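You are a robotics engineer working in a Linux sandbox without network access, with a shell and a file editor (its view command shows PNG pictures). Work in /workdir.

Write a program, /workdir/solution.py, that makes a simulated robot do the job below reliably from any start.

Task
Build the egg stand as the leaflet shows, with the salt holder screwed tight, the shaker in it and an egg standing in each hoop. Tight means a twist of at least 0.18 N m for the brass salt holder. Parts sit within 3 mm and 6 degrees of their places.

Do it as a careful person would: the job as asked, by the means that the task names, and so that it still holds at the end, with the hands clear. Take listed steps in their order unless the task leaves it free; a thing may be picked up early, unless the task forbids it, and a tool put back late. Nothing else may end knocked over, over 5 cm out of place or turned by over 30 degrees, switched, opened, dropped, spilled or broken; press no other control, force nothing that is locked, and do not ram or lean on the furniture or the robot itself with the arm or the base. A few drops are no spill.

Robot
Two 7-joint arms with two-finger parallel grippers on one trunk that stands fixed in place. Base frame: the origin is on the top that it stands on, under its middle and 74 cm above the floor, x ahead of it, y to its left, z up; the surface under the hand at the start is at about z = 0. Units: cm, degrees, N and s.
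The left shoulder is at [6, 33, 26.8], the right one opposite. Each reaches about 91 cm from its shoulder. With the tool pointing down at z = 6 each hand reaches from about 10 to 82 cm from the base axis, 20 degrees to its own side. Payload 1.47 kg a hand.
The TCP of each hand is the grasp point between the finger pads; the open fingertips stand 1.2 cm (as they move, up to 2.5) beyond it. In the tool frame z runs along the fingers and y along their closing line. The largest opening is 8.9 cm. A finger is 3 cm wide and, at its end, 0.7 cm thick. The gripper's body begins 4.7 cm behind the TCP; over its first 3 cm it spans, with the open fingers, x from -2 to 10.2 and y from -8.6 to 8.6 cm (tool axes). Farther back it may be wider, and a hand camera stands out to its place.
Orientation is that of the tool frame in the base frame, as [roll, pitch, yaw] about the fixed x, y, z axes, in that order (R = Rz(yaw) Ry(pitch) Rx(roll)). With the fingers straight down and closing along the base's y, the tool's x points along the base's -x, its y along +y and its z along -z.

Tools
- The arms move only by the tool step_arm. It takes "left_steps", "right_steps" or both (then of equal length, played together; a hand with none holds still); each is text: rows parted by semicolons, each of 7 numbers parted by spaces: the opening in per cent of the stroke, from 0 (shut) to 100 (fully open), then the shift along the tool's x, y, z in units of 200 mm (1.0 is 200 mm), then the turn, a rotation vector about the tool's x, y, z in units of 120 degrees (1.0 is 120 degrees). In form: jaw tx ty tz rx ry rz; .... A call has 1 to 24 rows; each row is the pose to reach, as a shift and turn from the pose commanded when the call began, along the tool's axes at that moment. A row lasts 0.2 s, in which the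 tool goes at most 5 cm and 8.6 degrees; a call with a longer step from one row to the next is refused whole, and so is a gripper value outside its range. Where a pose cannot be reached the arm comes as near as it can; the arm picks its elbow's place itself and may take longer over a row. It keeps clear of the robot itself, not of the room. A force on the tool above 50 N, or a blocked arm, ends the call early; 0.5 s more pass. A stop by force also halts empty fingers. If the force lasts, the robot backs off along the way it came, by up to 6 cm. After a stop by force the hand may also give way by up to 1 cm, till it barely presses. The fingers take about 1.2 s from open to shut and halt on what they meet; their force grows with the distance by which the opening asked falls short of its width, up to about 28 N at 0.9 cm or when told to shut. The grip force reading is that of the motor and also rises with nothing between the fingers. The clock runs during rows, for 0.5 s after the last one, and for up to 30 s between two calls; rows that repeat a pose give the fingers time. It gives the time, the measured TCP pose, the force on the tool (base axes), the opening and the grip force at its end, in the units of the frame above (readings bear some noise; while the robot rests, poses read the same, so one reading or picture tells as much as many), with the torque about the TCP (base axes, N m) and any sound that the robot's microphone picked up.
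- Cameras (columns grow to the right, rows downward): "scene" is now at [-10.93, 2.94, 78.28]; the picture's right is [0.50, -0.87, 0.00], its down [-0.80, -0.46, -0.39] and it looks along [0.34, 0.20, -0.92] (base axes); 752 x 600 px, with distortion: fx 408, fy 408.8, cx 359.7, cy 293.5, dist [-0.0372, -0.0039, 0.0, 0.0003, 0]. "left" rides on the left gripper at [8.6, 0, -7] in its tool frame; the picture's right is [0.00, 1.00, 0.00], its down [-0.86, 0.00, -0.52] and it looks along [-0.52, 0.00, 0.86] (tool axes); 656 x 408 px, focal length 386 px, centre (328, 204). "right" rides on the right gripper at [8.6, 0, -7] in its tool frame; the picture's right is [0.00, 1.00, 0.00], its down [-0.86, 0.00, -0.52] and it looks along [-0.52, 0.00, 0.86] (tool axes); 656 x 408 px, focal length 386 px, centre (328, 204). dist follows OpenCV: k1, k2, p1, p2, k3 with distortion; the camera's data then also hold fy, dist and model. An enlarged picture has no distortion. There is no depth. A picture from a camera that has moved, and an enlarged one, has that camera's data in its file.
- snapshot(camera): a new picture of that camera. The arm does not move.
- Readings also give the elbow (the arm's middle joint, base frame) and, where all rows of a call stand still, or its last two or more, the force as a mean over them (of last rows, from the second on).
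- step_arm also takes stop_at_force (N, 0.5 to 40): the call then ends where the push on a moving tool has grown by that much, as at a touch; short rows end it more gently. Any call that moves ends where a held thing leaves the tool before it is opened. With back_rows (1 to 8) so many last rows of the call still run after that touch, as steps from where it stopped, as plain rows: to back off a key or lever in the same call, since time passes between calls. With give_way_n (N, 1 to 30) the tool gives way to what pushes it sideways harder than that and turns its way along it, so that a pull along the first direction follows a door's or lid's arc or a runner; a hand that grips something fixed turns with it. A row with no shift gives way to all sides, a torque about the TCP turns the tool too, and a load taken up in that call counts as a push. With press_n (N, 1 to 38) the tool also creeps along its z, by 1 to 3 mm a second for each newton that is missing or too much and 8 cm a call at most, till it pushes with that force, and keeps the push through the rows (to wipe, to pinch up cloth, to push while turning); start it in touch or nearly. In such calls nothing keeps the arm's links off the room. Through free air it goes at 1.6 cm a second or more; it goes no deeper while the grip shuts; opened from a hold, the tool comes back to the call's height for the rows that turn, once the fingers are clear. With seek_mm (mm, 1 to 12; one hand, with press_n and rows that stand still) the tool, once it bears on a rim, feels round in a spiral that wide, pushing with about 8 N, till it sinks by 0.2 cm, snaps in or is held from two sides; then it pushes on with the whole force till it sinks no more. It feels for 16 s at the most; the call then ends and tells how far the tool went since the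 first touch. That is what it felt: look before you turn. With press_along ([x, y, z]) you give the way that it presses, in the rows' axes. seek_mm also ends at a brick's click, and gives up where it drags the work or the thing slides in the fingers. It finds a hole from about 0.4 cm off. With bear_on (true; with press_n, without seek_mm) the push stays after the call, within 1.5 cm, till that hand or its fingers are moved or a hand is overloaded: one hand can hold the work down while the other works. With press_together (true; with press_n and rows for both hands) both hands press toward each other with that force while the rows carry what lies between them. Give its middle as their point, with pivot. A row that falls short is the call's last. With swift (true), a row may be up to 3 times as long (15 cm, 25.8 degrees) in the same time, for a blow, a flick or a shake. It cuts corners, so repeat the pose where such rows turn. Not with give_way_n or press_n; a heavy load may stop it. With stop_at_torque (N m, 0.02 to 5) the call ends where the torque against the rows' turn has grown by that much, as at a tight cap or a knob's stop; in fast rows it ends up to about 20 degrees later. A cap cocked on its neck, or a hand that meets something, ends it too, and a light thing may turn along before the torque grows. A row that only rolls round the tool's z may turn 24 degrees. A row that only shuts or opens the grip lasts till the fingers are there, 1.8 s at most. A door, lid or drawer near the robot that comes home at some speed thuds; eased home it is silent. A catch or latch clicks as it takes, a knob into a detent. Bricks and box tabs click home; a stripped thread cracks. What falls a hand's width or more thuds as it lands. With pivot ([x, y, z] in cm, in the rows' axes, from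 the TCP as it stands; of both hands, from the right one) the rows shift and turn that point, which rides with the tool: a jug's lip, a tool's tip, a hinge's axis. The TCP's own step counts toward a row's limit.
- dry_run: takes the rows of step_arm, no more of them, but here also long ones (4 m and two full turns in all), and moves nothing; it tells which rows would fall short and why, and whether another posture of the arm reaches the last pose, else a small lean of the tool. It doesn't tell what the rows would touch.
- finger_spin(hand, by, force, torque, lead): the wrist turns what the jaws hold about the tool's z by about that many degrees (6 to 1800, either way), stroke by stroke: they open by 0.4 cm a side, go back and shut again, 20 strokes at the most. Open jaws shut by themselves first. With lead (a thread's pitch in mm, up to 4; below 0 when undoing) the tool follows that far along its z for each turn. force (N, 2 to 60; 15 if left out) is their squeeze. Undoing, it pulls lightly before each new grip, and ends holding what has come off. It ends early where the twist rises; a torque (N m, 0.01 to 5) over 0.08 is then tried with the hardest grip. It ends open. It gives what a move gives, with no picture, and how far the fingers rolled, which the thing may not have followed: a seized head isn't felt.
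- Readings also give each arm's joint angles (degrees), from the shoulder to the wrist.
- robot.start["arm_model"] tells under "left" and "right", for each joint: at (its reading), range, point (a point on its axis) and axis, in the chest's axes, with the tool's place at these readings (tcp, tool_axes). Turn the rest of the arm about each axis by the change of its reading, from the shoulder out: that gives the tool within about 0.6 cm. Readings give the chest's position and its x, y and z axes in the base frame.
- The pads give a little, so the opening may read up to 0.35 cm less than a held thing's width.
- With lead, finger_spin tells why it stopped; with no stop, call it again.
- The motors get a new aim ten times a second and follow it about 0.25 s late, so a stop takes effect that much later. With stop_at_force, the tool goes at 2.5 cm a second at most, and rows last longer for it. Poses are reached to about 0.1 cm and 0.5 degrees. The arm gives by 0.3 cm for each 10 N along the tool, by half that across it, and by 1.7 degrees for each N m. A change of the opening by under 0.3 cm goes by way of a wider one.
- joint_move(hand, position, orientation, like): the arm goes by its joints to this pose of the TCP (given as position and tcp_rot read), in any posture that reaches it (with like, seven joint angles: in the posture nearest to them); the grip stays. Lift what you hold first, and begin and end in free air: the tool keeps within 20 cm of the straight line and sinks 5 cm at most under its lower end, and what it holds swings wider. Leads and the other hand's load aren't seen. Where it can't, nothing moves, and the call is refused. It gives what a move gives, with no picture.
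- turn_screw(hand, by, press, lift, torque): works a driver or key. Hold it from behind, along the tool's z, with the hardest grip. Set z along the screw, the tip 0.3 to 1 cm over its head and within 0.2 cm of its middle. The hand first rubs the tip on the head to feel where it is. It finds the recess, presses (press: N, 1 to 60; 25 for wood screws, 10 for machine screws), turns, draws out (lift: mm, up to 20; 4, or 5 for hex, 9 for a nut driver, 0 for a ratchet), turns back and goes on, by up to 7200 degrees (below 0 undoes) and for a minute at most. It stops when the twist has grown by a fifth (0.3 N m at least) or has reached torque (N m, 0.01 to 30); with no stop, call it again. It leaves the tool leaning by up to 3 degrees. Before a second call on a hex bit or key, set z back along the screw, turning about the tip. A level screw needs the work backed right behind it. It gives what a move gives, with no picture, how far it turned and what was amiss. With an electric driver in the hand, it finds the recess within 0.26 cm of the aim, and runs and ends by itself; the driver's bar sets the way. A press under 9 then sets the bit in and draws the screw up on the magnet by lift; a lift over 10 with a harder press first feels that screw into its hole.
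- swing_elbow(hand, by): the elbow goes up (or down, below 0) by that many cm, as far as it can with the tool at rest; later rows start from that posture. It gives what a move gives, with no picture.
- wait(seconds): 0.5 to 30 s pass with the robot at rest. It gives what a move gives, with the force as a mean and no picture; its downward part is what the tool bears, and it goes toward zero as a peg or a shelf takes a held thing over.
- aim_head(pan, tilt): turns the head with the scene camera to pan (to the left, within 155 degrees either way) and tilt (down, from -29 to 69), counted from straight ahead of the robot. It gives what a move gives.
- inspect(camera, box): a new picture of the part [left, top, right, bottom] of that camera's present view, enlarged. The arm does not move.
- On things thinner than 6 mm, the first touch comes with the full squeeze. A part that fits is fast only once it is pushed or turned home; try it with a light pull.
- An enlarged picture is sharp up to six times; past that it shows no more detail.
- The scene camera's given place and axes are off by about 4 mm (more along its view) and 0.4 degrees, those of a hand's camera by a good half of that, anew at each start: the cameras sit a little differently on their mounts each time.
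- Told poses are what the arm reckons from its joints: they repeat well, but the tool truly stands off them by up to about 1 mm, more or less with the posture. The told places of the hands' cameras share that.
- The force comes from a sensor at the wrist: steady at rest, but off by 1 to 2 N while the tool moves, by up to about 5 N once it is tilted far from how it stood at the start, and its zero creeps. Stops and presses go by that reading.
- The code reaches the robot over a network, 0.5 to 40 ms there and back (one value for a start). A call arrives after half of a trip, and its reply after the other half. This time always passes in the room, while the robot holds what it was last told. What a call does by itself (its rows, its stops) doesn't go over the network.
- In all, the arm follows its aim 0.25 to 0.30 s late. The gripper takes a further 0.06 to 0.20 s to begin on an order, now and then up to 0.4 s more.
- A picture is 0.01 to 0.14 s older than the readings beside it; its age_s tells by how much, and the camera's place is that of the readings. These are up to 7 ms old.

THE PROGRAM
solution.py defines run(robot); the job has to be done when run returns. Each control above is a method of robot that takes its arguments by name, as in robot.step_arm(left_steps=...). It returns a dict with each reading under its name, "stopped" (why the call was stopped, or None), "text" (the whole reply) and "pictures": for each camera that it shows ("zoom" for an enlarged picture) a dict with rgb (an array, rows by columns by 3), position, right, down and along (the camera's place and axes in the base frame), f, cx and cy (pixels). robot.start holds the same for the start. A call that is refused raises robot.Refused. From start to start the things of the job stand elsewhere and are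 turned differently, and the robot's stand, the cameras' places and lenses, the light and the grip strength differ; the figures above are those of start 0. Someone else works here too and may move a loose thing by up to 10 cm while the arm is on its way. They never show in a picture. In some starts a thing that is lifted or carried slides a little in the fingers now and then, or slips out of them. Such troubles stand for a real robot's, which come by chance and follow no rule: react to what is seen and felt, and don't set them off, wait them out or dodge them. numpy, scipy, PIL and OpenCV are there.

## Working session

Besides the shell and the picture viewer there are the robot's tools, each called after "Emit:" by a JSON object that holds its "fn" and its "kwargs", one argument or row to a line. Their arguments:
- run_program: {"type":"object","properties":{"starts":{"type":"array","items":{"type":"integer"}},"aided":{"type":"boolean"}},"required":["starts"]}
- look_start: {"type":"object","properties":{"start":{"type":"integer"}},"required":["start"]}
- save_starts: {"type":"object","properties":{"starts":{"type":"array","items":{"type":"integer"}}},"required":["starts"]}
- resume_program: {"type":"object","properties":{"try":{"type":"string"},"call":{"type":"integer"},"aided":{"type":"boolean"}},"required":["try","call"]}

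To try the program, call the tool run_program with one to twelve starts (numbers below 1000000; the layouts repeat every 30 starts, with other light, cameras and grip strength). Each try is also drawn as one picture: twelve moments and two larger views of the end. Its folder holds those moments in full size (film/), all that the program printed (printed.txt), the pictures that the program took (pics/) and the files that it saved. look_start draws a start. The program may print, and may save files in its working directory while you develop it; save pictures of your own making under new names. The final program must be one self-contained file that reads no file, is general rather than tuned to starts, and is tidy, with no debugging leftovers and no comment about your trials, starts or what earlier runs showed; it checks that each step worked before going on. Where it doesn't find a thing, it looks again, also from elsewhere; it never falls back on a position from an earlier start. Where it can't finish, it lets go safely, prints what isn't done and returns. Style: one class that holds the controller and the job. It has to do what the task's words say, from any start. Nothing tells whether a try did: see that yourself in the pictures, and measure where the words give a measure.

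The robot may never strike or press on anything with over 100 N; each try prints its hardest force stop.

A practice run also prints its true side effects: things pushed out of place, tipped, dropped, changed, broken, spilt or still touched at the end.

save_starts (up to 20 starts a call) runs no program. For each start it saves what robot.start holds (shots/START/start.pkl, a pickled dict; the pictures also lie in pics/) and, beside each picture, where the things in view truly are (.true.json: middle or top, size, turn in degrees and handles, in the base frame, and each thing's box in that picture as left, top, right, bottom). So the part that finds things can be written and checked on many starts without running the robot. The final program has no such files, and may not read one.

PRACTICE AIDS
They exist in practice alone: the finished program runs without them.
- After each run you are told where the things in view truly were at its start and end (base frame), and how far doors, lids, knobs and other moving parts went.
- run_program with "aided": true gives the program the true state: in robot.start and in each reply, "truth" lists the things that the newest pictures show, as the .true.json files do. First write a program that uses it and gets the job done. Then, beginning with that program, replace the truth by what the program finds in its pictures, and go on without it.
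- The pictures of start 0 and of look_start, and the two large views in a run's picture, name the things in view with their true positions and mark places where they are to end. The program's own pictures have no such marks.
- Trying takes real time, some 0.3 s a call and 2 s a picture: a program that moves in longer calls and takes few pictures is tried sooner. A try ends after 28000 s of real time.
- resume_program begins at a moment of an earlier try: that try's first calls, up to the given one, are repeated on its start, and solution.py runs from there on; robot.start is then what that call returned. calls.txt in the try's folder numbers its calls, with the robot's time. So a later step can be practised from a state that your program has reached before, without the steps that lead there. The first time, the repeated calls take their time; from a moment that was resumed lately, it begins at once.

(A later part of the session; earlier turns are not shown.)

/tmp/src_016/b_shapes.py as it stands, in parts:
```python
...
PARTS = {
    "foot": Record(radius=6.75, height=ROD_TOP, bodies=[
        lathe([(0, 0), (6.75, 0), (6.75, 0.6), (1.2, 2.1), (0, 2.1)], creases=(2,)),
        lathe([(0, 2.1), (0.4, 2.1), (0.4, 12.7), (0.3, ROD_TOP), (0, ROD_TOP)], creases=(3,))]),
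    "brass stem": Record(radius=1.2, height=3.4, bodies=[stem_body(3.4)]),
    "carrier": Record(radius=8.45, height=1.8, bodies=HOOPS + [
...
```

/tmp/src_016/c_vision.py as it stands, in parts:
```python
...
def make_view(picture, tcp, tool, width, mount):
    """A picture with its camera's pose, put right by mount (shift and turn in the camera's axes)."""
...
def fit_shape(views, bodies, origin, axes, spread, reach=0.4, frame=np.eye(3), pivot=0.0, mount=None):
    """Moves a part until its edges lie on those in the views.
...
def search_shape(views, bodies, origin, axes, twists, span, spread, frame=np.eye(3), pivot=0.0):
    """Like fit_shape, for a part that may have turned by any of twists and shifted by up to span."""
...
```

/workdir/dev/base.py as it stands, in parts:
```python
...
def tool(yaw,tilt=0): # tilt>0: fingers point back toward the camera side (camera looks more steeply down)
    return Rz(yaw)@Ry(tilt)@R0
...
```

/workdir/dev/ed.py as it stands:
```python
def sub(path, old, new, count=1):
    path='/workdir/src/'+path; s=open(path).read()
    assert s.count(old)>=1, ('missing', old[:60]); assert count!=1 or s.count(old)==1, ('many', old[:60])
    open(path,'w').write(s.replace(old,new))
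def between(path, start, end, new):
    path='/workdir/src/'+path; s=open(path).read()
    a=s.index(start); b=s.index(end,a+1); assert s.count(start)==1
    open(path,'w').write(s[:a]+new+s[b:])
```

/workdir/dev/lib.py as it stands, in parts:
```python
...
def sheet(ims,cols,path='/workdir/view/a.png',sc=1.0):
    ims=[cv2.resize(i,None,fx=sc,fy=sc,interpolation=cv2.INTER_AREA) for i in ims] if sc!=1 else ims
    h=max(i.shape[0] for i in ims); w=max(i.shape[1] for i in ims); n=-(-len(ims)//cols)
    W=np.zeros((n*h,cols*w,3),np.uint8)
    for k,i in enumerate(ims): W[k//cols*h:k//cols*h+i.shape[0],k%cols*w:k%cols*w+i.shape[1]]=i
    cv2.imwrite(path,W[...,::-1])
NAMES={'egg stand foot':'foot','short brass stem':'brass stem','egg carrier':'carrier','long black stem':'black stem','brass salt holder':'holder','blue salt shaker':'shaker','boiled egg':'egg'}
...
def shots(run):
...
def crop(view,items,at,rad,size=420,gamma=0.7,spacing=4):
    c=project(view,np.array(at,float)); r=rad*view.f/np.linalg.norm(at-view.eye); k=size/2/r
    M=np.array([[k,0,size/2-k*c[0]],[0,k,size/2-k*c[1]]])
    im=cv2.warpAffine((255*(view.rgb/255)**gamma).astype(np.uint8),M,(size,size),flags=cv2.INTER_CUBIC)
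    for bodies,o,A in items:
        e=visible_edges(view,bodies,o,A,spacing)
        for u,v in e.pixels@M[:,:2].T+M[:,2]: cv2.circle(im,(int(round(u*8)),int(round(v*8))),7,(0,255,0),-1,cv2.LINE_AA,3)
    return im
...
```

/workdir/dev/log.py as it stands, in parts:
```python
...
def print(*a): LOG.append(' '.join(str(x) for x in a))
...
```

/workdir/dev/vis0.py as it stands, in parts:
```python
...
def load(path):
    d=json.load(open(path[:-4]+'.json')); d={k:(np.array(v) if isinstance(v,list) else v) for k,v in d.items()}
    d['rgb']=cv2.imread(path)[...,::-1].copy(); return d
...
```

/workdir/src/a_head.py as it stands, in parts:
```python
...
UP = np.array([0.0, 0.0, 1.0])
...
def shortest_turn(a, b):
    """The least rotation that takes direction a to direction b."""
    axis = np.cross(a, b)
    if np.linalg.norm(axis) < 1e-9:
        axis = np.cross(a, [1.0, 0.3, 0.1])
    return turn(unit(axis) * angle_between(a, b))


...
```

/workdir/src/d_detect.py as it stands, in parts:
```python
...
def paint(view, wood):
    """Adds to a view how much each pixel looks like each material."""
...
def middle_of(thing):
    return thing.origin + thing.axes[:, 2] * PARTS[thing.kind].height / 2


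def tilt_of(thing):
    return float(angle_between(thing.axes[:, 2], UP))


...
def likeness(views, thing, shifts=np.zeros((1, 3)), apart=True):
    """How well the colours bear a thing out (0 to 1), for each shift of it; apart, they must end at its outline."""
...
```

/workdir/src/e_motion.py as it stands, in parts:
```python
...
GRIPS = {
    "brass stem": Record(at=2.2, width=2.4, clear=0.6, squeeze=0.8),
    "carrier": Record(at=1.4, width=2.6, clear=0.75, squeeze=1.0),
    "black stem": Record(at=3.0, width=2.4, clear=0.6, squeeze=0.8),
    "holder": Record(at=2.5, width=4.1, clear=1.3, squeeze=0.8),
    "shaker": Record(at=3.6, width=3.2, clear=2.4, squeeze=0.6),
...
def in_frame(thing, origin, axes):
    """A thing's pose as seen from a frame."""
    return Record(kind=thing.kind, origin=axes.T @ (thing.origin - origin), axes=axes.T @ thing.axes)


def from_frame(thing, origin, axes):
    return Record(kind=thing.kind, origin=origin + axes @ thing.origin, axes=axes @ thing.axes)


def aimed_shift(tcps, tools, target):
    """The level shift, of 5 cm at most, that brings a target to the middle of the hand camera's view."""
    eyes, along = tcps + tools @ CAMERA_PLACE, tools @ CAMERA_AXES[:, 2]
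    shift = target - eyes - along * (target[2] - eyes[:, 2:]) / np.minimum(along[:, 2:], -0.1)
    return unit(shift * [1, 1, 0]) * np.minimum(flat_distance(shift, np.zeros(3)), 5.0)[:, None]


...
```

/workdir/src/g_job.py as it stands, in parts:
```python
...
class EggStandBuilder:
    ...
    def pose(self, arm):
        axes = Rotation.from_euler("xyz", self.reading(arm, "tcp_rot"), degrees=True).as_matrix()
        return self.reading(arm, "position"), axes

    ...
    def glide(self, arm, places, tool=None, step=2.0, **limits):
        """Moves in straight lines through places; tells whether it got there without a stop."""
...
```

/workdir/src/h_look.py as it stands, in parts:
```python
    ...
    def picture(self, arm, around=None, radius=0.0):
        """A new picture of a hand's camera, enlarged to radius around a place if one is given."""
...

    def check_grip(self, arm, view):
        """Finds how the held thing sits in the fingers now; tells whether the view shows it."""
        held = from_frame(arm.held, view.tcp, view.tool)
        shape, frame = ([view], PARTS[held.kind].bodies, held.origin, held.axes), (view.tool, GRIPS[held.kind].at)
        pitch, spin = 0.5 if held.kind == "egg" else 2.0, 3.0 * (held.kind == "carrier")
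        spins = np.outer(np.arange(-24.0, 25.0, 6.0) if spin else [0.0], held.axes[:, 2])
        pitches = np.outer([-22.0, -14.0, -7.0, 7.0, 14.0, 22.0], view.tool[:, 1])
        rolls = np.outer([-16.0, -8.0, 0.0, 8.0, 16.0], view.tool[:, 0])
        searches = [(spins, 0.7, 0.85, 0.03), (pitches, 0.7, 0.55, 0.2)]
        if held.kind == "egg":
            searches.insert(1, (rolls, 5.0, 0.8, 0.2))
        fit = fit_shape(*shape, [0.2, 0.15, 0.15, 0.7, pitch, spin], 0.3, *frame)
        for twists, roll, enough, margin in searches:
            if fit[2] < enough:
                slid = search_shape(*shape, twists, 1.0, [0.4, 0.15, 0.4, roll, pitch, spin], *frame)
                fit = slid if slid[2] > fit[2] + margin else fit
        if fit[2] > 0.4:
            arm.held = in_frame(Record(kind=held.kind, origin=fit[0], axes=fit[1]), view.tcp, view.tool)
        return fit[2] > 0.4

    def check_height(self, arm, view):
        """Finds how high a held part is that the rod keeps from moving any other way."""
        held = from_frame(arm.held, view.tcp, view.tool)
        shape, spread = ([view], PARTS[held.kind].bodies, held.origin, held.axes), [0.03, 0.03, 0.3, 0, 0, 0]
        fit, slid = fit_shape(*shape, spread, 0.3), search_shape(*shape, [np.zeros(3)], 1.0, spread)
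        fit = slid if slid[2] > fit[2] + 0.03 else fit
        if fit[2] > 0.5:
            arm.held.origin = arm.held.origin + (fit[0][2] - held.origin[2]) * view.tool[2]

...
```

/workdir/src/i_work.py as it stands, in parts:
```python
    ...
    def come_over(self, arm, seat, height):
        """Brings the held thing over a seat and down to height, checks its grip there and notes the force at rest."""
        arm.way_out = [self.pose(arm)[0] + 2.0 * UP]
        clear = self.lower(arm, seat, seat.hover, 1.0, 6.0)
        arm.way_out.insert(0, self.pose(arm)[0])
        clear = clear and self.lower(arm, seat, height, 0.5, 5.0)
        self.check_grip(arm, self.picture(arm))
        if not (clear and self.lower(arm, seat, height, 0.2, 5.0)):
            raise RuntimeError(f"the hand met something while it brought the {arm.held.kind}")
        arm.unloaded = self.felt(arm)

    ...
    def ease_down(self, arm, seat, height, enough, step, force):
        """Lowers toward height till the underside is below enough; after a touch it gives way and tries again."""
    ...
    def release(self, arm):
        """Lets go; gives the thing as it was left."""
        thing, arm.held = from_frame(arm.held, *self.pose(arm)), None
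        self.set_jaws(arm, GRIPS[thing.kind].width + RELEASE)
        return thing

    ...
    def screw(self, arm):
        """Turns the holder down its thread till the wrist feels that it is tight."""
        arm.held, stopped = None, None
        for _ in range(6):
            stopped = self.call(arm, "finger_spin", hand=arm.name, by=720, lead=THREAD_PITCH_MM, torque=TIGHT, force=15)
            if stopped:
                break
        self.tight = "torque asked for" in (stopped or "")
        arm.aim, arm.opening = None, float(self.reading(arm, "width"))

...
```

```bash
cd /workdir && cat > /tmp/e4.py <<'EOF'
exec(open('dev/ed.py').read())
between('h_look.py','    def check_grip(self','    def check_height(self','''    def check_grip(self, arm, view):
        """Finds how the held thing sits in the fingers now; tells whether the view shows it."""
        fit = fit_in_hand(view, from_frame(arm.held, view.tcp, view.tool))
        if fit[2] > 0.4:
            arm.held = in_frame(Record(kind=arm.held.kind, origin=fit[0], axes=fit[1]), view.tcp, view.tool)
        return fit[2] > 0.4

''')
sub('e_motion.py','''def aimed_shift(''','''def fit_in_hand(view, held):
    """Fits a gripped thing to its hand's view; the poorer the fit, the wider the search for how it has slid."""
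    bodies, frame = PARTS[held.kind].bodies, (view.tool, GRIPS[held.kind].at)
    pitch, spin = 0.5 if held.kind == "egg" else 2.0, 3.0 * (held.kind == "carrier")
    spins = np.outer(np.arange(-24.0, 25.0, 6.0) if spin else [0.0], held.axes[:, 2])
    rolls = np.outer([-16.0, -8.0, 0.0, 8.0, 16.0], view.tool[:, 0])
    pitches = np.outer([-22.0, -14.0, -7.0, 7.0, 14.0, 22.0], view.tool[:, 1])
    slides = 1.3 * np.concatenate([view.tool.T[[0, 2]], -view.tool.T[[0, 2]]])

    def wider(fit, enough, margin, twists, shifts=(0.0,), roll=0.7):
        if fit[2] >= enough:
            return fit
        spread = [0.4, 0.15, 0.4, roll, pitch, spin]
        best = max((search_shape([view], bodies, held.origin + shift, held.axes, twists, 1.0, spread, *frame)
                    for shift in shifts), key=lambda found: found[2])
        return best if best[2] > fit[2] + margin else fit

    fit = fit_shape([view], bodies, held.origin, held.axes, [0.2, 0.15, 0.15, 0.7, pitch, spin], 0.3, *frame)
    fit = wider(fit, 0.85, 0.03, spins)
    if held.kind == "egg":
        fit = wider(fit, 0.8, 0.2, rolls, roll=5.0)
    fit = wider(fit, 0.65, max(0.2, 0.65 - fit[2]), spins, slides)
    return wider(fit, 0.55, 0.2, pitches)


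def aimed_shift(''')
sub('i_work.py','''        self.check_grip(arm, self.picture(arm))
        self.come_over(arm, way[0], 1.5)
        self.ease_down(arm, way[0], -0.6, 0.4, 0.1, 2.0)
''','''        doubt = 0.0 if self.check_grip(arm, self.picture(arm)) else 2.0
        self.come_over(arm, way[0], 1.5 + doubt)
        self.ease_down(arm, way[0], -0.6 - doubt, 0.4 + doubt, 0.1, 2.0)
''')
sub('i_work.py','''        """Turns the holder down its thread till the wrist feels that it is tight."""
        arm.held, stopped = None, None
''','''        """Takes a new grip right on the holder's axis, and turns it down till the wrist feels that it is tight."""
        (tcp, tool), axis = self.pose(arm), self.release(arm).origin
        arm.aim, stopped = None, None
        self.glide(arm, [*axis[:2], tcp[2]], shortest_turn(tool[:, 2], -UP) @ tool)
''')
EOF
python3 /tmp/e4.py && cat > dev/t15.py <<'EOF'
# fit_in_hand on all stored in-hand pictures with poor first fits
exec(open('/workdir/dev/lib.py').read())
runs=[os.path.basename(d) for a in sys.argv[1:] for d in sorted(glob.glob(f'/workdir/runs/{a}*'))]
n=0
for run in runs:
  for d in pickle.load(open(f'/workdir/runs/{run}/shots.pkl','rb')):
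    if d['by'] not in('put','come_over','set_down','ease_down') or d['held'] is None: continue
    v=make_view(d['pic'],d['tcp'],d['tool'],d['width'],d['mount'])
    held=from_frame(Record(**d['held']),v.tcp,v.tool); k=held.kind; n+=1
    t=min([t for t in d['truth'] if NAMES.get(t['name'])==k],key=lambda t:np.linalg.norm(middle_of(held)-t['centre']))
    f=fit_in_hand(v,held); F=Record(kind=k,origin=f[0],axes=f[1]); e=v.tool.T@(middle_of(F)-t['centre']); m=v.tool.T@(middle_of(F)-middle_of(held))
    if (f[2]<0.62 or np.abs(e).max()>0.4 or np.abs(m).max()>0.7) and not (run.endswith('start26') and d['n']>375):
        print(run[-8:],d['n'],d['by'][:4],k[:6],'true',t['tilt'],f'sup {f[2]:.2f} t{tilt_of(F):.0f} e',np.round(e,1),'moved',np.round(m,1))
print(n)
EOF
(python3 dev/t15.py 022 019 > /tmp/a.txt &  python3 dev/t15.py 016 017 > /tmp/b.txt; wait); cat /tmp/a.txt /tmp/b.txt | cut -c1-120 | head -60
```

```text
start216 176 put shaker true 2 sup 0.73 t1 e [-0.2  0.   0.1] moved [-0.  -0.   1.5]
start216 179 set_ shaker true 2 sup 0.94 t2 e [-0.2  0.1  0.1] moved [-0.   0.   1.5]
start216 182 come shaker true 2 sup 0.90 t1 e [-0.2  0.1  0. ] moved [0.  0.  1.5]
start216 187 ease shaker true 2 sup 0.89 t2 e [-0.2  0.1  0. ] moved [0.  0.1 1.5]
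start216 191 ease shaker true 2 sup 0.88 t2 e [-0.2  0.1  0. ] moved [0.  0.1 1.5]
start216 195 ease shaker true 2 sup 0.90 t1 e [-0.2  0.1  0. ] moved [0.  0.1 1.5]
start216 199 ease shaker true 2 sup 0.86 t2 e [-0.2  0.1 -0. ] moved [0.  0.1 1.5]
start216 203 ease shaker true 2 sup 0.87 t2 e [-0.2  0.1  0. ] moved [0.  0.1 1.5]
start216 207 ease shaker true 2 sup 0.90 t1 e [-0.2  0.1  0. ] moved [-0.   0.1  1.5]
start216 213 put shaker true 2 sup 0.74 t0 e [-0.9  0.  -3.8] moved [-0.8 -0.  -2.3]
start216 216 come shaker true 2 sup 0.90 t1 e [-0.2 -0.   0. ] moved [-0.9 -0.1  0.7]
start216 221 ease shaker true 2 sup 0.90 t2 e [-0.2 -0.1  0. ] moved [-1.1 -0.2  0.6]
start216 225 ease shaker true 14 sup 0.87 t14 e [-0.1 -0.1 -0. ] moved [-1.  -0.1  0.5]
start236 71 ease brass  true 0 sup 0.65 t0 e [ 0.3 -0.1 -0.4] moved [ 0. -0.  0.]
start176 357 set_ egg true 18 sup 0.70 t0 e [ 0.1  0.1 -0.4] moved [ 0.1 -0.  -0.1]
start176 360 come egg true 18 sup 0.76 t0 e [ 0.1  0.1 -0.5] moved [0. 0. 0.]
622
688
```

```bash
cd /workdir && python3 - <<'EOF'
exec(open('dev/ed.py').read())
sub('e_motion.py','''    slides = 1.3 * np.concatenate([view.tool.T[[0, 2]], -view.tool.T[[0, 2]]])
''','''    slides = np.array([[0.0, 0.0, 1.4], [1.0, 0.0, 0.7], [-1.0, 0.0, 0.7]]) @ view.tool.T
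''')
EOF
python3 dev/t15.py 022_start216 | cut -c1-110 | grep -v ease
cat > dev/t16.py <<'EOF'
# robustness of fit_in_hand: prior displaced as if the thing had slid
exec(open('/workdir/dev/lib.py').read())
import collections
rng=np.random.default_rng(1); stat=collections.defaultdict(list)
for run in [os.path.basename(d) for a in sys.argv[1:] for d in sorted(glob.glob(f'/workdir/runs/{a}*'))]:
  seen=set()
  for d in pickle.load(open(f'/workdir/runs/{run}/shots.pkl','rb')):
    if d['by']!='put' or d['held'] is None or d['held']['kind'] in seen: continue
    v=make_view(d['pic'],d['tcp'],d['tool'],d['width'],d['mount'])
    held=from_frame(Record(**d['held']),v.tcp,v.tool); k=held.kind; seen.add(k)
    f=fit_in_hand(v,held); good=Record(kind=k,origin=f[0],axes=f[1])
    for dx,dz in ((0,0.9),(0,1.5),(0.9,0.3),(-0.9,0.3)):
        p=Record(kind=k,origin=good.origin-v.tool@[dx,0,dz],axes=good.axes); g=fit_in_hand(v,p)
        stat[k,dx,dz].append('o' if np.linalg.norm(g[0]-good.origin)<0.3 else 'X' if g[2]>0.4 else '-')
for k in PARTS:
    print(k.ljust(11),*[f'{key[1:]} '+''.join(v) for key,v in stat.items() if key[0]==k])
EOF
python3 dev/t16.py 019
```

```text
start216 176 put shaker true 2 sup 0.73 t0 e [-0.1  0.   0. ] moved [ 0.  -0.   1.5]
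start216 179 set_ shaker true 2 sup 0.92 t2 e [-0.2  0.1  0.1] moved [-0.   0.   1.6]
start216 182 come shaker true 2 sup 0.90 t1 e [-0.2  0.1  0. ] moved [0.  0.  1.5]
start216 213 put shaker true 2 sup 0.73 t1 e [-0.2  0.  -0. ] moved [-0.  -0.1  1.5]
start216 216 come shaker true 2 sup 0.91 t1 e [-0.2 -0.   0. ] moved [-0.9 -0.1  0.7]
37
foot       
brass stem  (0, 0.9) XoXXXooXXoXX (0, 1.5) XoXXXXoXXoXX (0.9, 0.3) oooooooooooo (-0.9, 0.3) XXXXXXoXXoXX
carrier     (0, 0.9) oooooooooooo (0, 1.5) oooooooooooo (0.9, 0.3) oooooooooooo (-0.9, 0.3) oooooooooooo
black stem  (0, 0.9) ooooXooooooo (0, 1.5) Xooooooooooo (0.9, 0.3) oooooooooooo (-0.9, 0.3) ooooXooooooo
holder      (0, 0.9) oooooooooooo (0, 1.5) oooooooooooo (0.9, 0.3) oooooooooooo (-0.9, 0.3) oooooooooooo
shaker      (0, 0.9) oooooooooooo (0, 1.5) oooooooooooo (0.9, 0.3) oooooooooooo (-0.9, 0.3) ooooXooooooo
egg         (0, 0.9) oooooooooooo (0, 1.5) ooooXoooXoXo (0.9, 0.3) ooooooooXooo (-0.9, 0.3) ooooooooXooo
```

```bash
cd /workdir && rm -f view/a.png; cat > /tmp/t.py <<'EOF'
exec(open('/workdir/dev/lib.py').read())
ims=[]
for run in [os.path.basename(d) for d in sorted(glob.glob(f'/workdir/runs/019*'))][:6]:
  for d in pickle.load(open(f'/workdir/runs/{run}/shots.pkl','rb')):
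    if d['by']!='put' or d['held'] is None: continue
    v=make_view(d['pic'],d['tcp'],d['tool'],d['width'],d['mount']); paint(v,d['wood'])
    held=from_frame(Record(**d['held']),v.tcp,v.tool); k=held.kind
    f=fit_in_hand(v,held); good=Record(kind=k,origin=f[0],axes=f[1]); L=lambda t:float(likeness([v],t,apart=False)[0]); M=lambda t:float(likeness([v],t)[0])
    out=f'{run[-3:]} good {f[2]:.2f} L{L(good):.2f}/{M(good):.2f}'; row=[crop(v,[(PARTS[k].bodies,f[0],f[1])],middle_of(good),3.5,size=240)]
    for dx,dz in ((0,0.9),(-0.9,0.3)):
        p=Record(kind=k,origin=good.origin-v.tool@[dx,0,dz],axes=good.axes); g=fit_in_hand(v,p); G=Record(kind=k,origin=g[0],axes=g[1])
        out+=f' | {g[2]:.2f} L{L(G):.2f}/{M(G):.2f} e{np.round(v.tool.T@(g[0]-good.origin),1)}'; row.append(crop(v,[(PARTS[k].bodies,g[0],g[1])],middle_of(good),3.5,size=240))
    print(out); ims+=row
    break
sheet(ims[:12],6)
EOF
python3 /tmp/t.py
```

```text
116 good 0.81 L0.91/0.91 | 0.79 L0.92/0.92 e[ 0.2  0.  -0.3] | 0.79 L0.91/0.91 e[ 0.2  0.  -0.3]
123 good 0.88 L0.54/0.54 | 0.90 L0.53/0.53 e[ 0. -0. -0.] | 0.71 L0.53/0.53 e[ 0.2 -0.  -0.4]
128 good 0.88 L0.90/0.90 | 0.85 L0.91/0.91 e[ 0.2  0.  -0.3] | 0.83 L0.91/0.91 e[ 0.3  0.  -0.3]
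131 good 0.80 L0.86/0.86 | 0.76 L0.85/0.85 e[ 0.3 -0.1 -0.3] | 0.73 L0.85/0.85 e[ 0.3 -0.1 -0.4]
134 good 0.82 L0.90/0.90 | 0.82 L0.89/0.89 e[ 0.2  0.  -0.3] | 0.83 L0.90/0.90 e[ 0.3  0.  -0.3]
142 good 0.86 L0.53/0.53 | 0.81 L0.54/0.54 e[ 0.2 -0.  -0.2] | 0.78 L0.53/0.53 e[ 0.2 -0.  -0.3]
```

```bash
cd /workdir; awk 'length>120{print FILENAME":"FNR": "length}' src/*.py; cat src/*.py dev/log.py > solution.py && python3 -c "
import ast;ast.parse(open('solution.py').read())" && rm -rf runs/00[1-6]_* runs/01[0-3]_*/shots.pkl
```

```text
(no output)
```

Emit:
{"fn": "run_program", "kwargs": {
  "starts": [240,246,256,257,258,260,261,263,264,265,268,269],
  "aided": true
}}

```text
start 240: the program ran to its end; ended at 930 s after 474 calls; force stops 0; side effects: none; picture: runs/023_start240/film.png
truly, at the start (base frame, cm): egg stand foot middle [24.3, 9.6, 6.5], turned -88.0 degrees; short brass stem middle [12.3, 9.5, 1.7], turned -12.0 degrees; egg carrier middle [24.4, -9.0, 0.9], turned 178.0 degrees; long black stem middle [6.5, 10.5, 2.3], turned -70.0 degrees; blue salt shaker middle [11.2, -2.1, 3.2], turned -179.0 degrees; boiled egg middle [20.5, 20.8, 2.9], turned 166.0 degrees; boiled egg middle [24.6, 50.9, 2.9], turned -1.0 degrees; boiled egg middle [-1.3, 18.8, 2.9], turned 107.0 degrees; boiled egg middle [10.5, 19.4, 2.9], turned 129.0 degrees; boiled egg middle [10.6, 52.2, 2.9], turned -107.0 degrees; brass salt holder middle [9.8, -12.1, 1.8], turned -61.0 degrees; egg stand leaflet middle [48.7, 18.8, 13.3], turned -91.0 degrees; yellow scrap tray middle [33.0, -31.0, 1.3], turned -90.0 degrees
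truly, at the end (base frame, cm): egg stand foot middle [24.3, 9.6, 6.5], turned -89.0 degrees; short brass stem middle [24.2, 9.6, 3.9], turned -36.0 degrees; egg carrier middle [24.3, 9.6, 6.5], turned 171.0 degrees; long black stem middle [24.2, 9.6, 9.7], turned -80.0 degrees; blue salt shaker middle [24.3, 9.5, 16.8], turned -158.0 degrees; boiled egg middle [22.1, 15.4, 7.7], turned 57.0 degrees; boiled egg middle [20.4, 4.7, 7.7], turned -126.0 degrees; boiled egg middle [28.2, 14.4, 7.7], turned 53.0 degrees; boiled egg middle [18.2, 10.5, 7.7], turned 7.0 degrees; boiled egg middle [26.6, 3.9, 7.7], turned 152.0 degrees; boiled egg middle [30.4, 8.7, 7.7], turned -161.0 degrees; brass salt holder middle [24.3, 9.6, 13.8], turned -108.0 degrees; peg board middle [16.0, -63.5, 1.0], turned -90.0 degrees; beer tap leaflet middle [51.9, -66.0, 13.3], turned -90.0 degrees
Setback: the shaker is not where it was seen.
The egg stand is built.

start 246: the program ran to its end; ended at 846 s after 449 calls; force stops 0; side effects: none; picture: runs/023_start246/film.png
truly, at the start (base frame, cm): egg stand foot middle [34.2, 26.6, 6.5], turned -89.0 degrees; short brass stem middle [27.8, -4.2, 1.7], turned -73.0 degrees; egg carrier middle [39.4, 5.5, 0.9], turned 93.0 degrees; long black stem middle [26.4, 8.9, 2.3], turned -105.0 degrees; blue salt shaker middle [50.0, 53.4, 3.2], turned -104.0 degrees; boiled egg middle [23.3, 18.6, 2.9], turned 13.0 degrees; boiled egg middle [46.4, 36.2, 2.9], turned -55.0 degrees; boiled egg middle [34.7, 41.0, 2.9], turned -54.0 degrees; boiled egg middle [33.3, 66.4, 2.9], turned 80.0 degrees; brass salt holder middle [15.5, 0.6, 1.8], turned 102.0 degrees; yellow scrap tray middle [43.0, -16.0, 1.3],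 turned -90.0 degrees; pulp egg flat middle [32.0, 53.0, 0.9], turned -90.0 degrees; egg stand leaflet middle [61.9, 27.0, 13.3], turned -90.0 degrees; worn brown seal middle [33.0, -19.0, 0.4], turned -90.0 degrees; new red seal middle [25.0, -19.0, 0.4], turned -90.0 degrees
truly, at the end (base frame, cm): egg stand foot middle [34.2, 26.6, 6.5], turned -90.0 degrees; short brass stem middle [34.3, 26.6, 3.9], turned 5.0 degrees; egg carrier middle [34.3, 26.5, 6.5], turned 150.0 degrees; long black stem middle [34.3, 26.6, 9.7], turned -157.0 degrees; blue salt shaker middle [34.3, 26.5, 16.8], turned -175.0 degrees; boiled egg middle [28.9, 29.7, 7.7], turned -24.0 degrees; boiled egg middle [39.6, 23.4, 7.7], turned -2.0 degrees; boiled egg middle [39.6, 29.6, 7.7], turned -112.0 degrees; boiled egg middle [34.3, 32.7, 7.7], turned -45.0 degrees; boiled egg middle [34.2, 20.3, 7.7], turned -3.0 degrees; boiled egg middle [28.9, 23.5, 7.7], turned 125.0 degrees; brass salt holder middle [34.2, 26.6, 13.8], turned 139.0 degrees; clear globe middle [23.0, -91.0, 4.6], turned -90.0 degrees
The egg stand is built.

start 256: the program ran to its end; ended at 869 s after 460 calls; force stops 0; side effects: none; picture: runs/023_start256/film.png
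truly, at the start (base frame, cm): egg stand foot middle [37.9, 5.1, 6.5], turned 0.0 degrees; short brass stem middle [13.6, 5.9, 1.7], turned -149.0 degrees; egg carrier middle [35.4, -15.7, 0.9], turned 123.0 degrees; long black stem middle [25.1, -35.1, 2.3], turned -35.0 degrees; blue salt shaker middle [12.8, 11.1, 3.2], turned 10.0 degrees; boiled egg middle [36.7, 39.8, 2.9], turned 129.0 degrees; boiled egg middle [25.2, 19.6, 3.5], turned -90.0 degrees; boiled egg middle [16.2, -4.1, 2.9], turned -110.0 degrees; boiled egg middle [46.4, 18.0, 2.9], turned -137.0 degrees; boiled egg middle [52.8, 25.6, 2.9], turned 111.0 degrees; pulp egg flat middle [32.0, 23.0, 0.9], turned -90.0 degrees; egg stand leaflet middle [61.2, -3.5, 13.3], turned -92.0 degrees; yellow scrap tray middle [43.0, -46.0, 1.3], turned -90.0 degrees
truly, at the end (base frame, cm): egg stand foot middle [37.9, 5.1, 6.5], turned -2.0 degrees; short brass stem middle [37.9, 5.1, 3.9], turned -89.0 degrees; egg carrier middle [37.9, 5.0, 6.5], turned 118.0 degrees; long black stem middle [37.9, 5.1, 9.7], turned -54.0 degrees; blue salt shaker middle [37.8, 5.1, 16.8], turned 3.0 degrees; boiled egg middle [44.1, 4.8, 7.7], turned -149.0 degrees; boiled egg middle [41.1, 10.3, 7.7], turned 55.0 degrees; boiled egg middle [34.7, -0.2, 7.7], turned -150.0 degrees; boiled egg middle [34.9, 10.5, 7.7], turned -98.0 degrees; boiled egg middle [40.8, -0.4, 7.7], turned -28.0 degrees; boiled egg middle [31.7, 5.2, 7.7], turned 4.0 degrees; brass salt holder middle [37.9, 5.1, 13.8], turned -157.0 degrees; peg board middle [26.0, -78.5, 1.0], turned -90.0 degrees
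Setback: the fingers did not close on the holder.
The egg stand is built.

start 257: the program ran to its end; ended at 827 s after 430 calls; force stops 0; side effects: none; picture: runs/023_start257/film.png
truly, at the start (base frame, cm): egg stand foot middle [38.9, 27.8, 6.5], turned 126.0 degrees; short brass stem middle [20.3, 35.7, 1.7], turned -11.0 degrees; egg carrier middle [39.4, 3.7, 0.9], turned 97.0 degrees; boiled egg middle [13.1, 42.2, 2.9], turned 73.0 degrees; boiled egg middle [7.5, 57.5, 2.9], turned 136.0 degrees; boiled egg middle [44.6, 64.2, 2.9], turned 106.0 degrees; boiled egg middle [15.2, 23.2, 2.9], turned -73.0 degrees; boiled egg middle [47.4, 55.2, 2.9], turned -23.0 degrees; boiled egg middle [46.9, 46.2, 2.9], turned 54.0 degrees; pulp egg flat middle [32.0, 53.0, 0.9], turned -90.0 degrees; egg stand leaflet middle [61.9, 27.0, 13.3], turned -90.0 degrees; yellow scrap tray middle [43.0, -16.0, 1.3], turned -90.0 degrees
truly, at the end (base frame, cm): egg stand foot middle [38.9, 27.8, 6.5], turned 125.0 degrees; short brass stem middle [38.8, 27.8, 3.9], turned -23.0 degrees; egg carrier middle [38.8, 27.8, 6.5], turned 120.0 degrees; long black stem middle [38.8, 27.8, 9.7], turned 61.0 degrees; blue salt shaker middle [38.8, 27.8, 16.8], turned 91.0 degrees; boiled egg middle [35.8, 33.2, 7.7], turned 71.0 degrees; boiled egg middle [42.0, 33.2, 7.7], turned 112.0 degrees; boiled egg middle [45.1, 27.8, 7.7], turned 39.0 degrees; boiled egg middle [32.6, 27.9, 7.7], turned 176.0 degrees; boiled egg middle [35.7, 22.5, 7.7], turned -80.0 degrees; boiled egg middle [41.9, 22.4, 7.7], turned -33.0 degrees; brass salt holder middle [38.9, 27.8, 13.8], turned 72.0 degrees; clear globe middle [23.0, -91.0, 4.6], turned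 -90.0 degrees
The egg stand is built.

start 258: the program ran to its end; ended at 820 s after 422 calls; force stops 0; side effects: none; picture: runs/023_start258/film.png
truly, at the start (base frame, cm): egg stand foot middle [39.3, -1.6, 6.5], turned 5.0 degrees; short brass stem middle [10.8, -6.2, 1.7], turned 108.0 degrees; egg carrier middle [35.7, -25.6, 0.9], turned 160.0 degrees; blue salt shaker middle [36.3, 9.9, 3.2], turned -175.0 degrees; boiled egg middle [18.7, -10.8, 2.9], turned 108.0 degrees; boiled egg middle [48.9, 33.6, 2.9], turned -11.0 degrees; boiled egg middle [28.2, 33.9, 2.9], turned -31.0 degrees; boiled egg middle [25.7, 9.9, 2.2], turned 3.0 degrees; egg stand leaflet middle [61.9, -3.0, 13.3], turned -90.0 degrees; pulp egg flat middle [32.7, 21.7, 0.9], turned -89.0 degrees
truly, at the end (base frame, cm): egg stand foot middle [39.3, -1.5, 6.5], turned 5.0 degrees; short brass stem middle [39.2, -1.6, 3.9], turned 127.0 degrees; egg carrier middle [39.3, -1.5, 6.5], turned -158.0 degrees; long black stem middle [39.3, -1.5, 9.7], turned -8.0 degrees; blue salt shaker middle [39.3, -1.5, 16.8], turned 178.0 degrees; boiled egg middle [44.1, -5.3, 7.7], turned 68.0 degrees; boiled egg middle [40.2, 4.6, 7.7], turned 80.0 degrees; boiled egg middle [34.4, 2.3, 7.7], turned 140.0 degrees; boiled egg middle [33.5, -3.8, 7.7], turned -36.0 degrees; boiled egg middle [45.0, 0.8, 7.7], turned 55.0 degrees; boiled egg middle [38.4, -7.6, 7.7], turned 119.0 degrees; brass salt holder middle [39.3, -1.5, 13.8], turned -174.0 degrees; peg board middle [26.0, -78.5, 1.0], turned -90.0 degrees
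The egg stand is built.

start 260: the program ran to its end; ended at 691 s after 350 calls; force stops 0; side effects: none; picture: runs/023_start260/film.png
truly, at the start (base frame, cm): egg stand foot middle [42.2, 5.1, 6.5], turned -8.0 degrees; short brass stem middle [17.2, 2.3, 1.7], turned -31.0 degrees; egg carrier middle [31.9, -17.8, 0.9], turned -74.0 degrees; long black stem middle [28.8, 3.5, 2.3], turned -108.0 degrees; blue salt shaker middle [30.2, 44.7, 3.2], turned 95.0 degrees; boiled egg middle [11.4, 10.6, 2.9], turned -92.0 degrees; boiled egg middle [7.3, 20.0, 2.9], turned 105.0 degrees; boiled egg middle [34.5, 21.0, 2.9], turned -23.0 degrees; boiled egg middle [41.3, 21.9, 2.9], turned 90.0 degrees; boiled egg middle [21.3, 8.5, 2.9], turned -144.0 degrees; boiled egg middle [47.0, 31.1, 2.9], turned 107.0 degrees; brass salt holder middle [16.0, -10.4, 1.8], turned -54.0 degrees; pulp egg flat middle [32.0, 33.0, 0.9], turned -90.0 degrees; egg stand leaflet middle [61.2, 9.2, 13.3], turned -91.0 degrees; yellow scrap tray middle [43.0, -36.0, 1.3], turned -90.0 degrees; worn brown seal middle [33.0, -39.0, 0.4], turned -90.0 degrees
truly, at the end (base frame, cm): egg stand foot middle [42.2, 5.2, 6.5], turned -12.0 degrees; short brass stem middle [42.2, 5.2, 3.9], turned 33.0 degrees; egg carrier middle [42.2, 5.3, 6.5], turned -50.0 degrees; long black stem middle [42.3, 5.3, 9.7], turned -144.0 degrees; blue salt shaker middle [42.3, 5.3, 16.8], turned 103.0 degrees; boiled egg middle [40.1, -0.6, 7.7], turned -136.0 degrees; boiled egg middle [36.1, 4.2, 7.7], turned -54.0 degrees; boiled egg middle [48.3, 6.4, 7.7], turned 107.0 degrees; boiled egg middle [38.2, 10.0, 7.7], turned -76.0 degrees; boiled egg middle [44.3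, 11.1, 7.7], turned 133.0 degrees; boiled egg middle [46.2, 0.5, 7.7], turned 155.0 degrees; brass salt holder middle [42.2, 5.2, 13.8], turned -32.0 degrees; peg board middle [26.0, -68.5, 1.0], turned -90.0 degrees
The egg stand is built.

start 261: the program ran to its end; ended at 720 s after 380 calls; force stops 0; side effects: none; picture: runs/023_start261/film.png
truly, at the start (base frame, cm): egg stand foot middle [42.2, -15.4, 6.5], turned 175.0 degrees; short brass stem middle [29.1, -12.7, 1.7], turned 114.0 degrees; egg carrier middle [37.2, -35.4, 0.9], turned 57.0 degrees; long black stem middle [29.1, -20.0, 2.3], turned 138.0 degrees; blue salt shaker middle [29.2, -2.4, 3.2], turned 174.0 degrees; boiled egg middle [17.4, 0.9, 2.9], turned 169.0 degrees; boiled egg middle [20.5, -10.3, 2.9], turned -47.0 degrees; boiled egg middle [46.9, -2.7, 2.9], turned -16.0 degrees; boiled egg middle [35.2, -0.8, 2.9], turned 8.0 degrees; boiled egg middle [52.9, 15.2, 2.9], turned 24.0 degrees; boiled egg middle [14.4, 12.3, 2.9], turned -11.0 degrees; pulp egg flat middle [32.0, 13.0, 0.9], turned -90.0 degrees; egg stand leaflet middle [61.9, -13.0, 13.3], turned -90.0 degrees; yellow scrap tray middle [43.0, -56.0, 1.3], turned -90.0 degrees
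truly, at the end (base frame, cm): egg stand foot middle [42.2, -15.4, 6.5], turned 176.0 degrees; short brass stem middle [42.3, -15.4, 3.9], turned 143.0 degrees; egg carrier middle [42.2, -15.4, 6.5], turned 37.0 degrees; long black stem middle [42.2, -15.4, 9.7], turned 147.0 degrees; blue salt shaker middle [42.2, -15.4, 16.8], turned -137.0 degrees; boiled egg middle [47.1, -11.7, 7.7], turned -71.0 degrees; boiled egg middle [41.4, -9.3, 7.7], turned 32.0 degrees; boiled egg middle [37.3, -19.2, 7.7], turned -67.0 degrees; boiled egg middle [36.5, -13.0, 7.7], turned -85.0 degrees; boiled egg middle [42.9, -21.6, 7.7], turned -164.0 degrees; boiled egg middle [47.9, -17.8, 7.7], turned -43.0 degrees; brass salt holder middle [42.2, -15.4, 13.8], turned 94.0 degrees; peg board middle [26.0, -88.5, 1.0], turned -90.0 degrees; new red seal middle [25.0, -59.0, 0.4], turned -90.0 degrees; worn brown seal middle [33.0, -59.0, 0.4], turned -90.0 degrees
The egg stand is built.

start 263: the program ran to its end; ended at 789 s after 405 calls; force stops 0; side effects: none; picture: runs/023_start263/film.png
truly, at the start (base frame, cm): egg stand foot middle [36.9, 13.4, 6.5], turned -97.0 degrees; short brass stem middle [35.0, 2.4, 1.7], turned 155.0 degrees; egg carrier middle [41.1, -11.8, 0.9], turned -76.0 degrees; long black stem middle [22.2, 16.8, 2.3], turned -26.0 degrees; blue salt shaker middle [21.8, 24.7, 3.2], turned -34.0 degrees; boiled egg middle [13.7, 43.4, 2.9], turned -134.0 degrees; boiled egg middle [42.7, 25.5, 2.9], turned -43.0 degrees; boiled egg middle [49.7, 52.1, 2.9], turned -73.0 degrees; boiled egg middle [54.9, 40.9, 2.9], turned -146.0 degrees; boiled egg middle [23.0, 1.8, 2.9], turned -15.0 degrees; brass salt holder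 middle [11.1, -11.3, 1.8], turned 99.0 degrees; egg stand leaflet middle [61.9, 12.0, 13.3], turned -90.0 degrees; pulp egg flat middle [32.0, 38.0, 0.9], turned -90.0 degrees
truly, at the end (base frame, cm): egg stand foot middle [37.0, 13.4, 6.5], turned -97.0 degrees; short brass stem middle [37.0, 13.5, 3.9], turned 173.0 degrees; egg carrier middle [37.0, 13.4, 6.5], turned -52.0 degrees; long black stem middle [37.0, 13.4, 9.7], turned -34.0 degrees; blue salt shaker middle [37.1, 13.4, 16.8], turned -57.0 degrees; boiled egg middle [30.8, 12.5, 7.7], turned 13.0 degrees; boiled egg middle [43.1, 14.2, 7.7], turned -49.0 degrees; boiled egg middle [39.3, 19.1, 7.7], turned -113.0 degrees; boiled egg middle [33.2, 18.2, 7.7], turned 39.0 degrees; boiled egg middle [40.8, 8.5, 7.7], turned 119.0 degrees; boiled egg middle [34.6, 7.6, 7.7], turned -22.0 degrees; brass salt holder middle [37.0, 13.4, 13.8], turned 94.0 degrees; peg board middle [26.0, -63.5, 1.0], turned -90.0 degrees
The egg stand is built.

start 264: the program ran to its end; ended at 810 s after 430 calls; force stops 0; side effects: none; picture: runs/023_start264/film.png
truly, at the start (base frame, cm): egg stand foot middle [34.8, 24.3, 6.5], turned 0.0 degrees; short brass stem middle [15.8, -7.8, 1.7], turned 1.0 degrees; egg carrier middle [38.7, -2.4, 0.9], turned 84.0 degrees; long black stem middle [19.4, 8.7, 2.3], turned 117.0 degrees; blue salt shaker middle [28.5, 10.2, 3.2], turned 7.0 degrees; boiled egg middle [23.7, 25.5, 2.9], turned 82.0 degrees; boiled egg middle [20.9, 18.1, 2.9], turned 102.0 degrees; boiled egg middle [50.5, 50.3, 2.9], turned -123.0 degrees; boiled egg middle [48.1, 25.1, 2.9], turned -90.0 degrees; boiled egg middle [41.6, 37.3, 3.5], turned -95.0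 degrees; brass salt holder middle [23.2, -8.7, 1.8], turned 103.0 degrees; egg stand leaflet middle [61.9, 17.0, 13.3], turned -90.0 degrees; pulp egg flat middle [35.1, 41.2, 0.9], turned -95.0 degrees
truly, at the end (base frame, cm): egg stand foot middle [34.8, 24.3, 6.5], turned -1.0 degrees; short brass stem middle [34.7, 24.3, 3.9], turned -15.0 degrees; egg carrier middle [34.7, 24.3, 6.5], turned 156.0 degrees; long black stem middle [34.7, 24.3, 9.7], turned 160.0 degrees; blue salt shaker middle [34.7, 24.3, 16.8], turned -35.0 degrees; boiled egg middle [29.7, 20.7, 7.7], turned 81.0 degrees; boiled egg middle [35.4, 18.2, 7.7], turned 155.0 degrees; boiled egg middle [34.0, 30.5, 7.7], turned 176.0 degrees; boiled egg middle [29.0, 26.9, 7.7], turned -101.0 degrees; boiled egg middle [40.4, 21.8, 7.7], turned -62.0 degrees; boiled egg middle [39.7, 28.0, 7.7], turned -122.0 degrees; brass salt holder middle [34.8, 24.3, 13.8], turned 87.0 degrees; peg board middle [26.0, -58.5, 1.0], turned -90.0 degrees; clear globe middle [23.0, -101.0, 4.6], turned -90.0 degrees
The egg stand is built.

start 265: the program ran to its end; ended at 650 s after 342 calls; force stops 0; side effects: none; picture: runs/023_start265/film.png
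truly, at the start (base frame, cm): egg stand foot middle [32.7, -3.9, 6.5], turned -87.0 degrees; egg carrier middle [37.6, -24.1, 0.9], turned -2.0 degrees; long black stem middle [32.4, 11.9, 2.3], turned -97.0 degrees; blue salt shaker middle [12.5, -6.6, 3.2], turned -87.0 degrees; boiled egg middle [13.4, 8.6, 2.9], turned 118.0 degrees; boiled egg middle [42.1, 35.2, 2.9], turned 132.0 degrees; boiled egg middle [47.4, 18.6, 2.9], turned -28.0 degrees; boiled egg middle [14.8, 0.2, 2.9], turned -74.0 degrees; boiled egg middle [6.8, 19.2, 2.9], turned -43.0 degrees; boiled egg middle [43.9, 10.6, 2.9], turned 138.0 degrees; brass salt holder middle [21.6, -8.9, 1.8], turned -177.0 degrees; egg stand leaflet middle [61.9, -3.0, 13.3], turned -90.0 degrees; pulp egg flat middle [32.0, 23.0, 0.9], turned -90.0 degrees
truly, at the end (base frame, cm): egg stand foot middle [32.7, -3.9, 6.5], turned -87.0 degrees; short brass stem middle [32.8, -3.9, 3.9], turned -22.0 degrees; egg carrier middle [32.7, -4.0, 6.5], turned -22.0 degrees; long black stem middle [32.7, -4.0, 9.7], turned -136.0 degrees; blue salt shaker middle [32.8, -4.0, 16.8], turned -47.0 degrees; boiled egg middle [31.9, 2.2, 7.7], turned 144.0 degrees; boiled egg middle [37.7, -0.2, 7.7], turned -145.0 degrees; boiled egg middle [38.5, -6.3, 7.7], turned 171.0 degrees; boiled egg middle [33.6, -10.1, 7.7], turned -56.0 degrees; boiled egg middle [27.0, -1.6, 7.7], turned 83.0 degrees; boiled egg middle [27.8, -7.7, 7.7], turned -75.0 degrees; brass salt holder middle [32.7, -3.9, 13.8], turned 170.0 degrees; peg board middle [26.0, -78.5, 1.0], turned -90.0 degrees
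The egg stand is built.

start 268: the program ran to its end; ended at 789 s after 397 calls; force stops 0; side effects: none; picture: runs/023_start268/film.png
truly, at the start (base frame, cm): egg stand foot middle [37.5, 6.8, 6.5], turned -94.0 degrees; egg carrier middle [39.0, -16.7, 0.9], turned 12.0 degrees; long black stem middle [17.4, -8.2, 2.3], turned -152.0 degrees; blue salt shaker middle [41.3, 21.1, 3.2], turned -32.0 degrees; boiled egg middle [54.5, 35.0, 2.9], turned 38.0 degrees; boiled egg middle [2.8, 17.6, 2.9], turned 4.0 degrees; boiled egg middle [10.9, 41.8, 2.9], turned -138.0 degrees; boiled egg middle [15.9, 2.1, 2.9], turned 15.0 degrees; boiled egg middle [23.4, 20.2, 2.9], turned -168.0 degrees; brass salt holder middle [11.1, -9.6, 1.8], turned 20.0 degrees; egg stand leaflet middle [61.3, 8.3, 13.3], turned -91.0 degrees; pulp egg flat middle [32.0, 33.0, 0.9], turned -90.0 degrees
truly, at the end (base frame, cm): egg stand foot middle [37.5, 6.8, 6.5], turned -95.0 degrees; short brass stem middle [37.5, 6.8, 3.9], turned 38.0 degrees; egg carrier middle [37.5, 6.8, 6.5], turned -90.0 degrees; long black stem middle [37.5, 6.8, 9.7], turned -142.0 degrees; blue salt shaker middle [37.5, 6.7, 16.8], turned -7.0 degrees; boiled egg middle [42.8, 3.6, 7.7], turned -4.0 degrees; boiled egg middle [32.1, 9.9, 7.7], turned -139.0 degrees; boiled egg middle [37.4, 0.6, 7.7], turned 48.0 degrees; boiled egg middle [37.5, 12.9, 7.7], turned 34.0 degrees; boiled egg middle [42.9, 9.8, 7.7], turned 66.0 degrees; boiled egg middle [32.0, 3.7, 7.7], turned -42.0 degrees; brass salt holder middle [37.5, 6.8, 13.8], turned 76.0 degrees; peg board middle [26.0, -68.5, 1.0], turned -90.0 degrees
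The egg stand is built.

start 269: the program ran to its end; ended at 773 s after 402 calls; force stops 0; side effects: none; picture: runs/023_start269/film.png
truly, at the start (base frame, cm): egg stand foot middle [26.8, -1.8, 6.5], turned -91.0 degrees; short brass stem middle [8.8, -14.9, 1.7], turned -145.0 degrees; egg carrier middle [26.7, -24.0, 0.9], turned -63.0 degrees; long black stem middle [8.8, -19.7, 2.3], turned 5.0 degrees; blue salt shaker middle [2.7, -8.6, 3.2], turned 159.0 degrees; boiled egg middle [9.2, 1.4, 2.9], turned -72.0 degrees; boiled egg middle [42.1, 13.9, 2.9], turned -50.0 degrees; boiled egg middle [39.0, 5.9, 2.9], turned 57.0 degrees; boiled egg middle [38.7, -7.8, 2.9], turned -175.0 degrees; boiled egg middle [32.3, 33.9, 2.9], turned -73.0 degrees; boiled egg middle [15.4, -8.0, 2.9], turned -121.0 degrees; egg stand leaflet middle [56.9, -8.0, 13.3], turned -90.0 degrees; pulp egg flat middle [27.0, 18.0, 0.9], turned -90.0 degrees
truly, at the end (base frame, cm): egg stand foot middle [26.9, -1.8, 6.5], turned -89.0 degrees; short brass stem middle [26.9, -1.8, 3.9], turned -149.0 degrees; egg carrier middle [27.0, -1.8, 6.5], turned -36.0 degrees; long black stem middle [27.0, -1.9, 9.7], turned 0.0 degrees; blue salt shaker middle [27.0, -1.8, 16.8], turned -131.0 degrees; boiled egg middle [21.9, 1.9, 7.7], turned -23.0 degrees; boiled egg middle [32.6, 0.7, 7.7], turned -38.0 degrees; boiled egg middle [32.0, -5.5, 7.7], turned 26.0 degrees; boiled egg middle [26.3, -8.0, 7.7], turned 33.0 degrees; boiled egg middle [27.6, 4.3, 7.7], turned 0.0 degrees; boiled egg middle [21.3, -4.3, 7.7], turned -159.0 degrees; brass salt holder middle [26.9, -1.8, 13.8], turned -80.0 degrees; peg board middle [21.0, -83.5,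 1.0], turned -90.0 degrees; new red seal middle [20.0, -54.0, 0.4], turned -90.0 degrees
Setback: the shaker slipped out of the fingers.
The egg stand is built.
```

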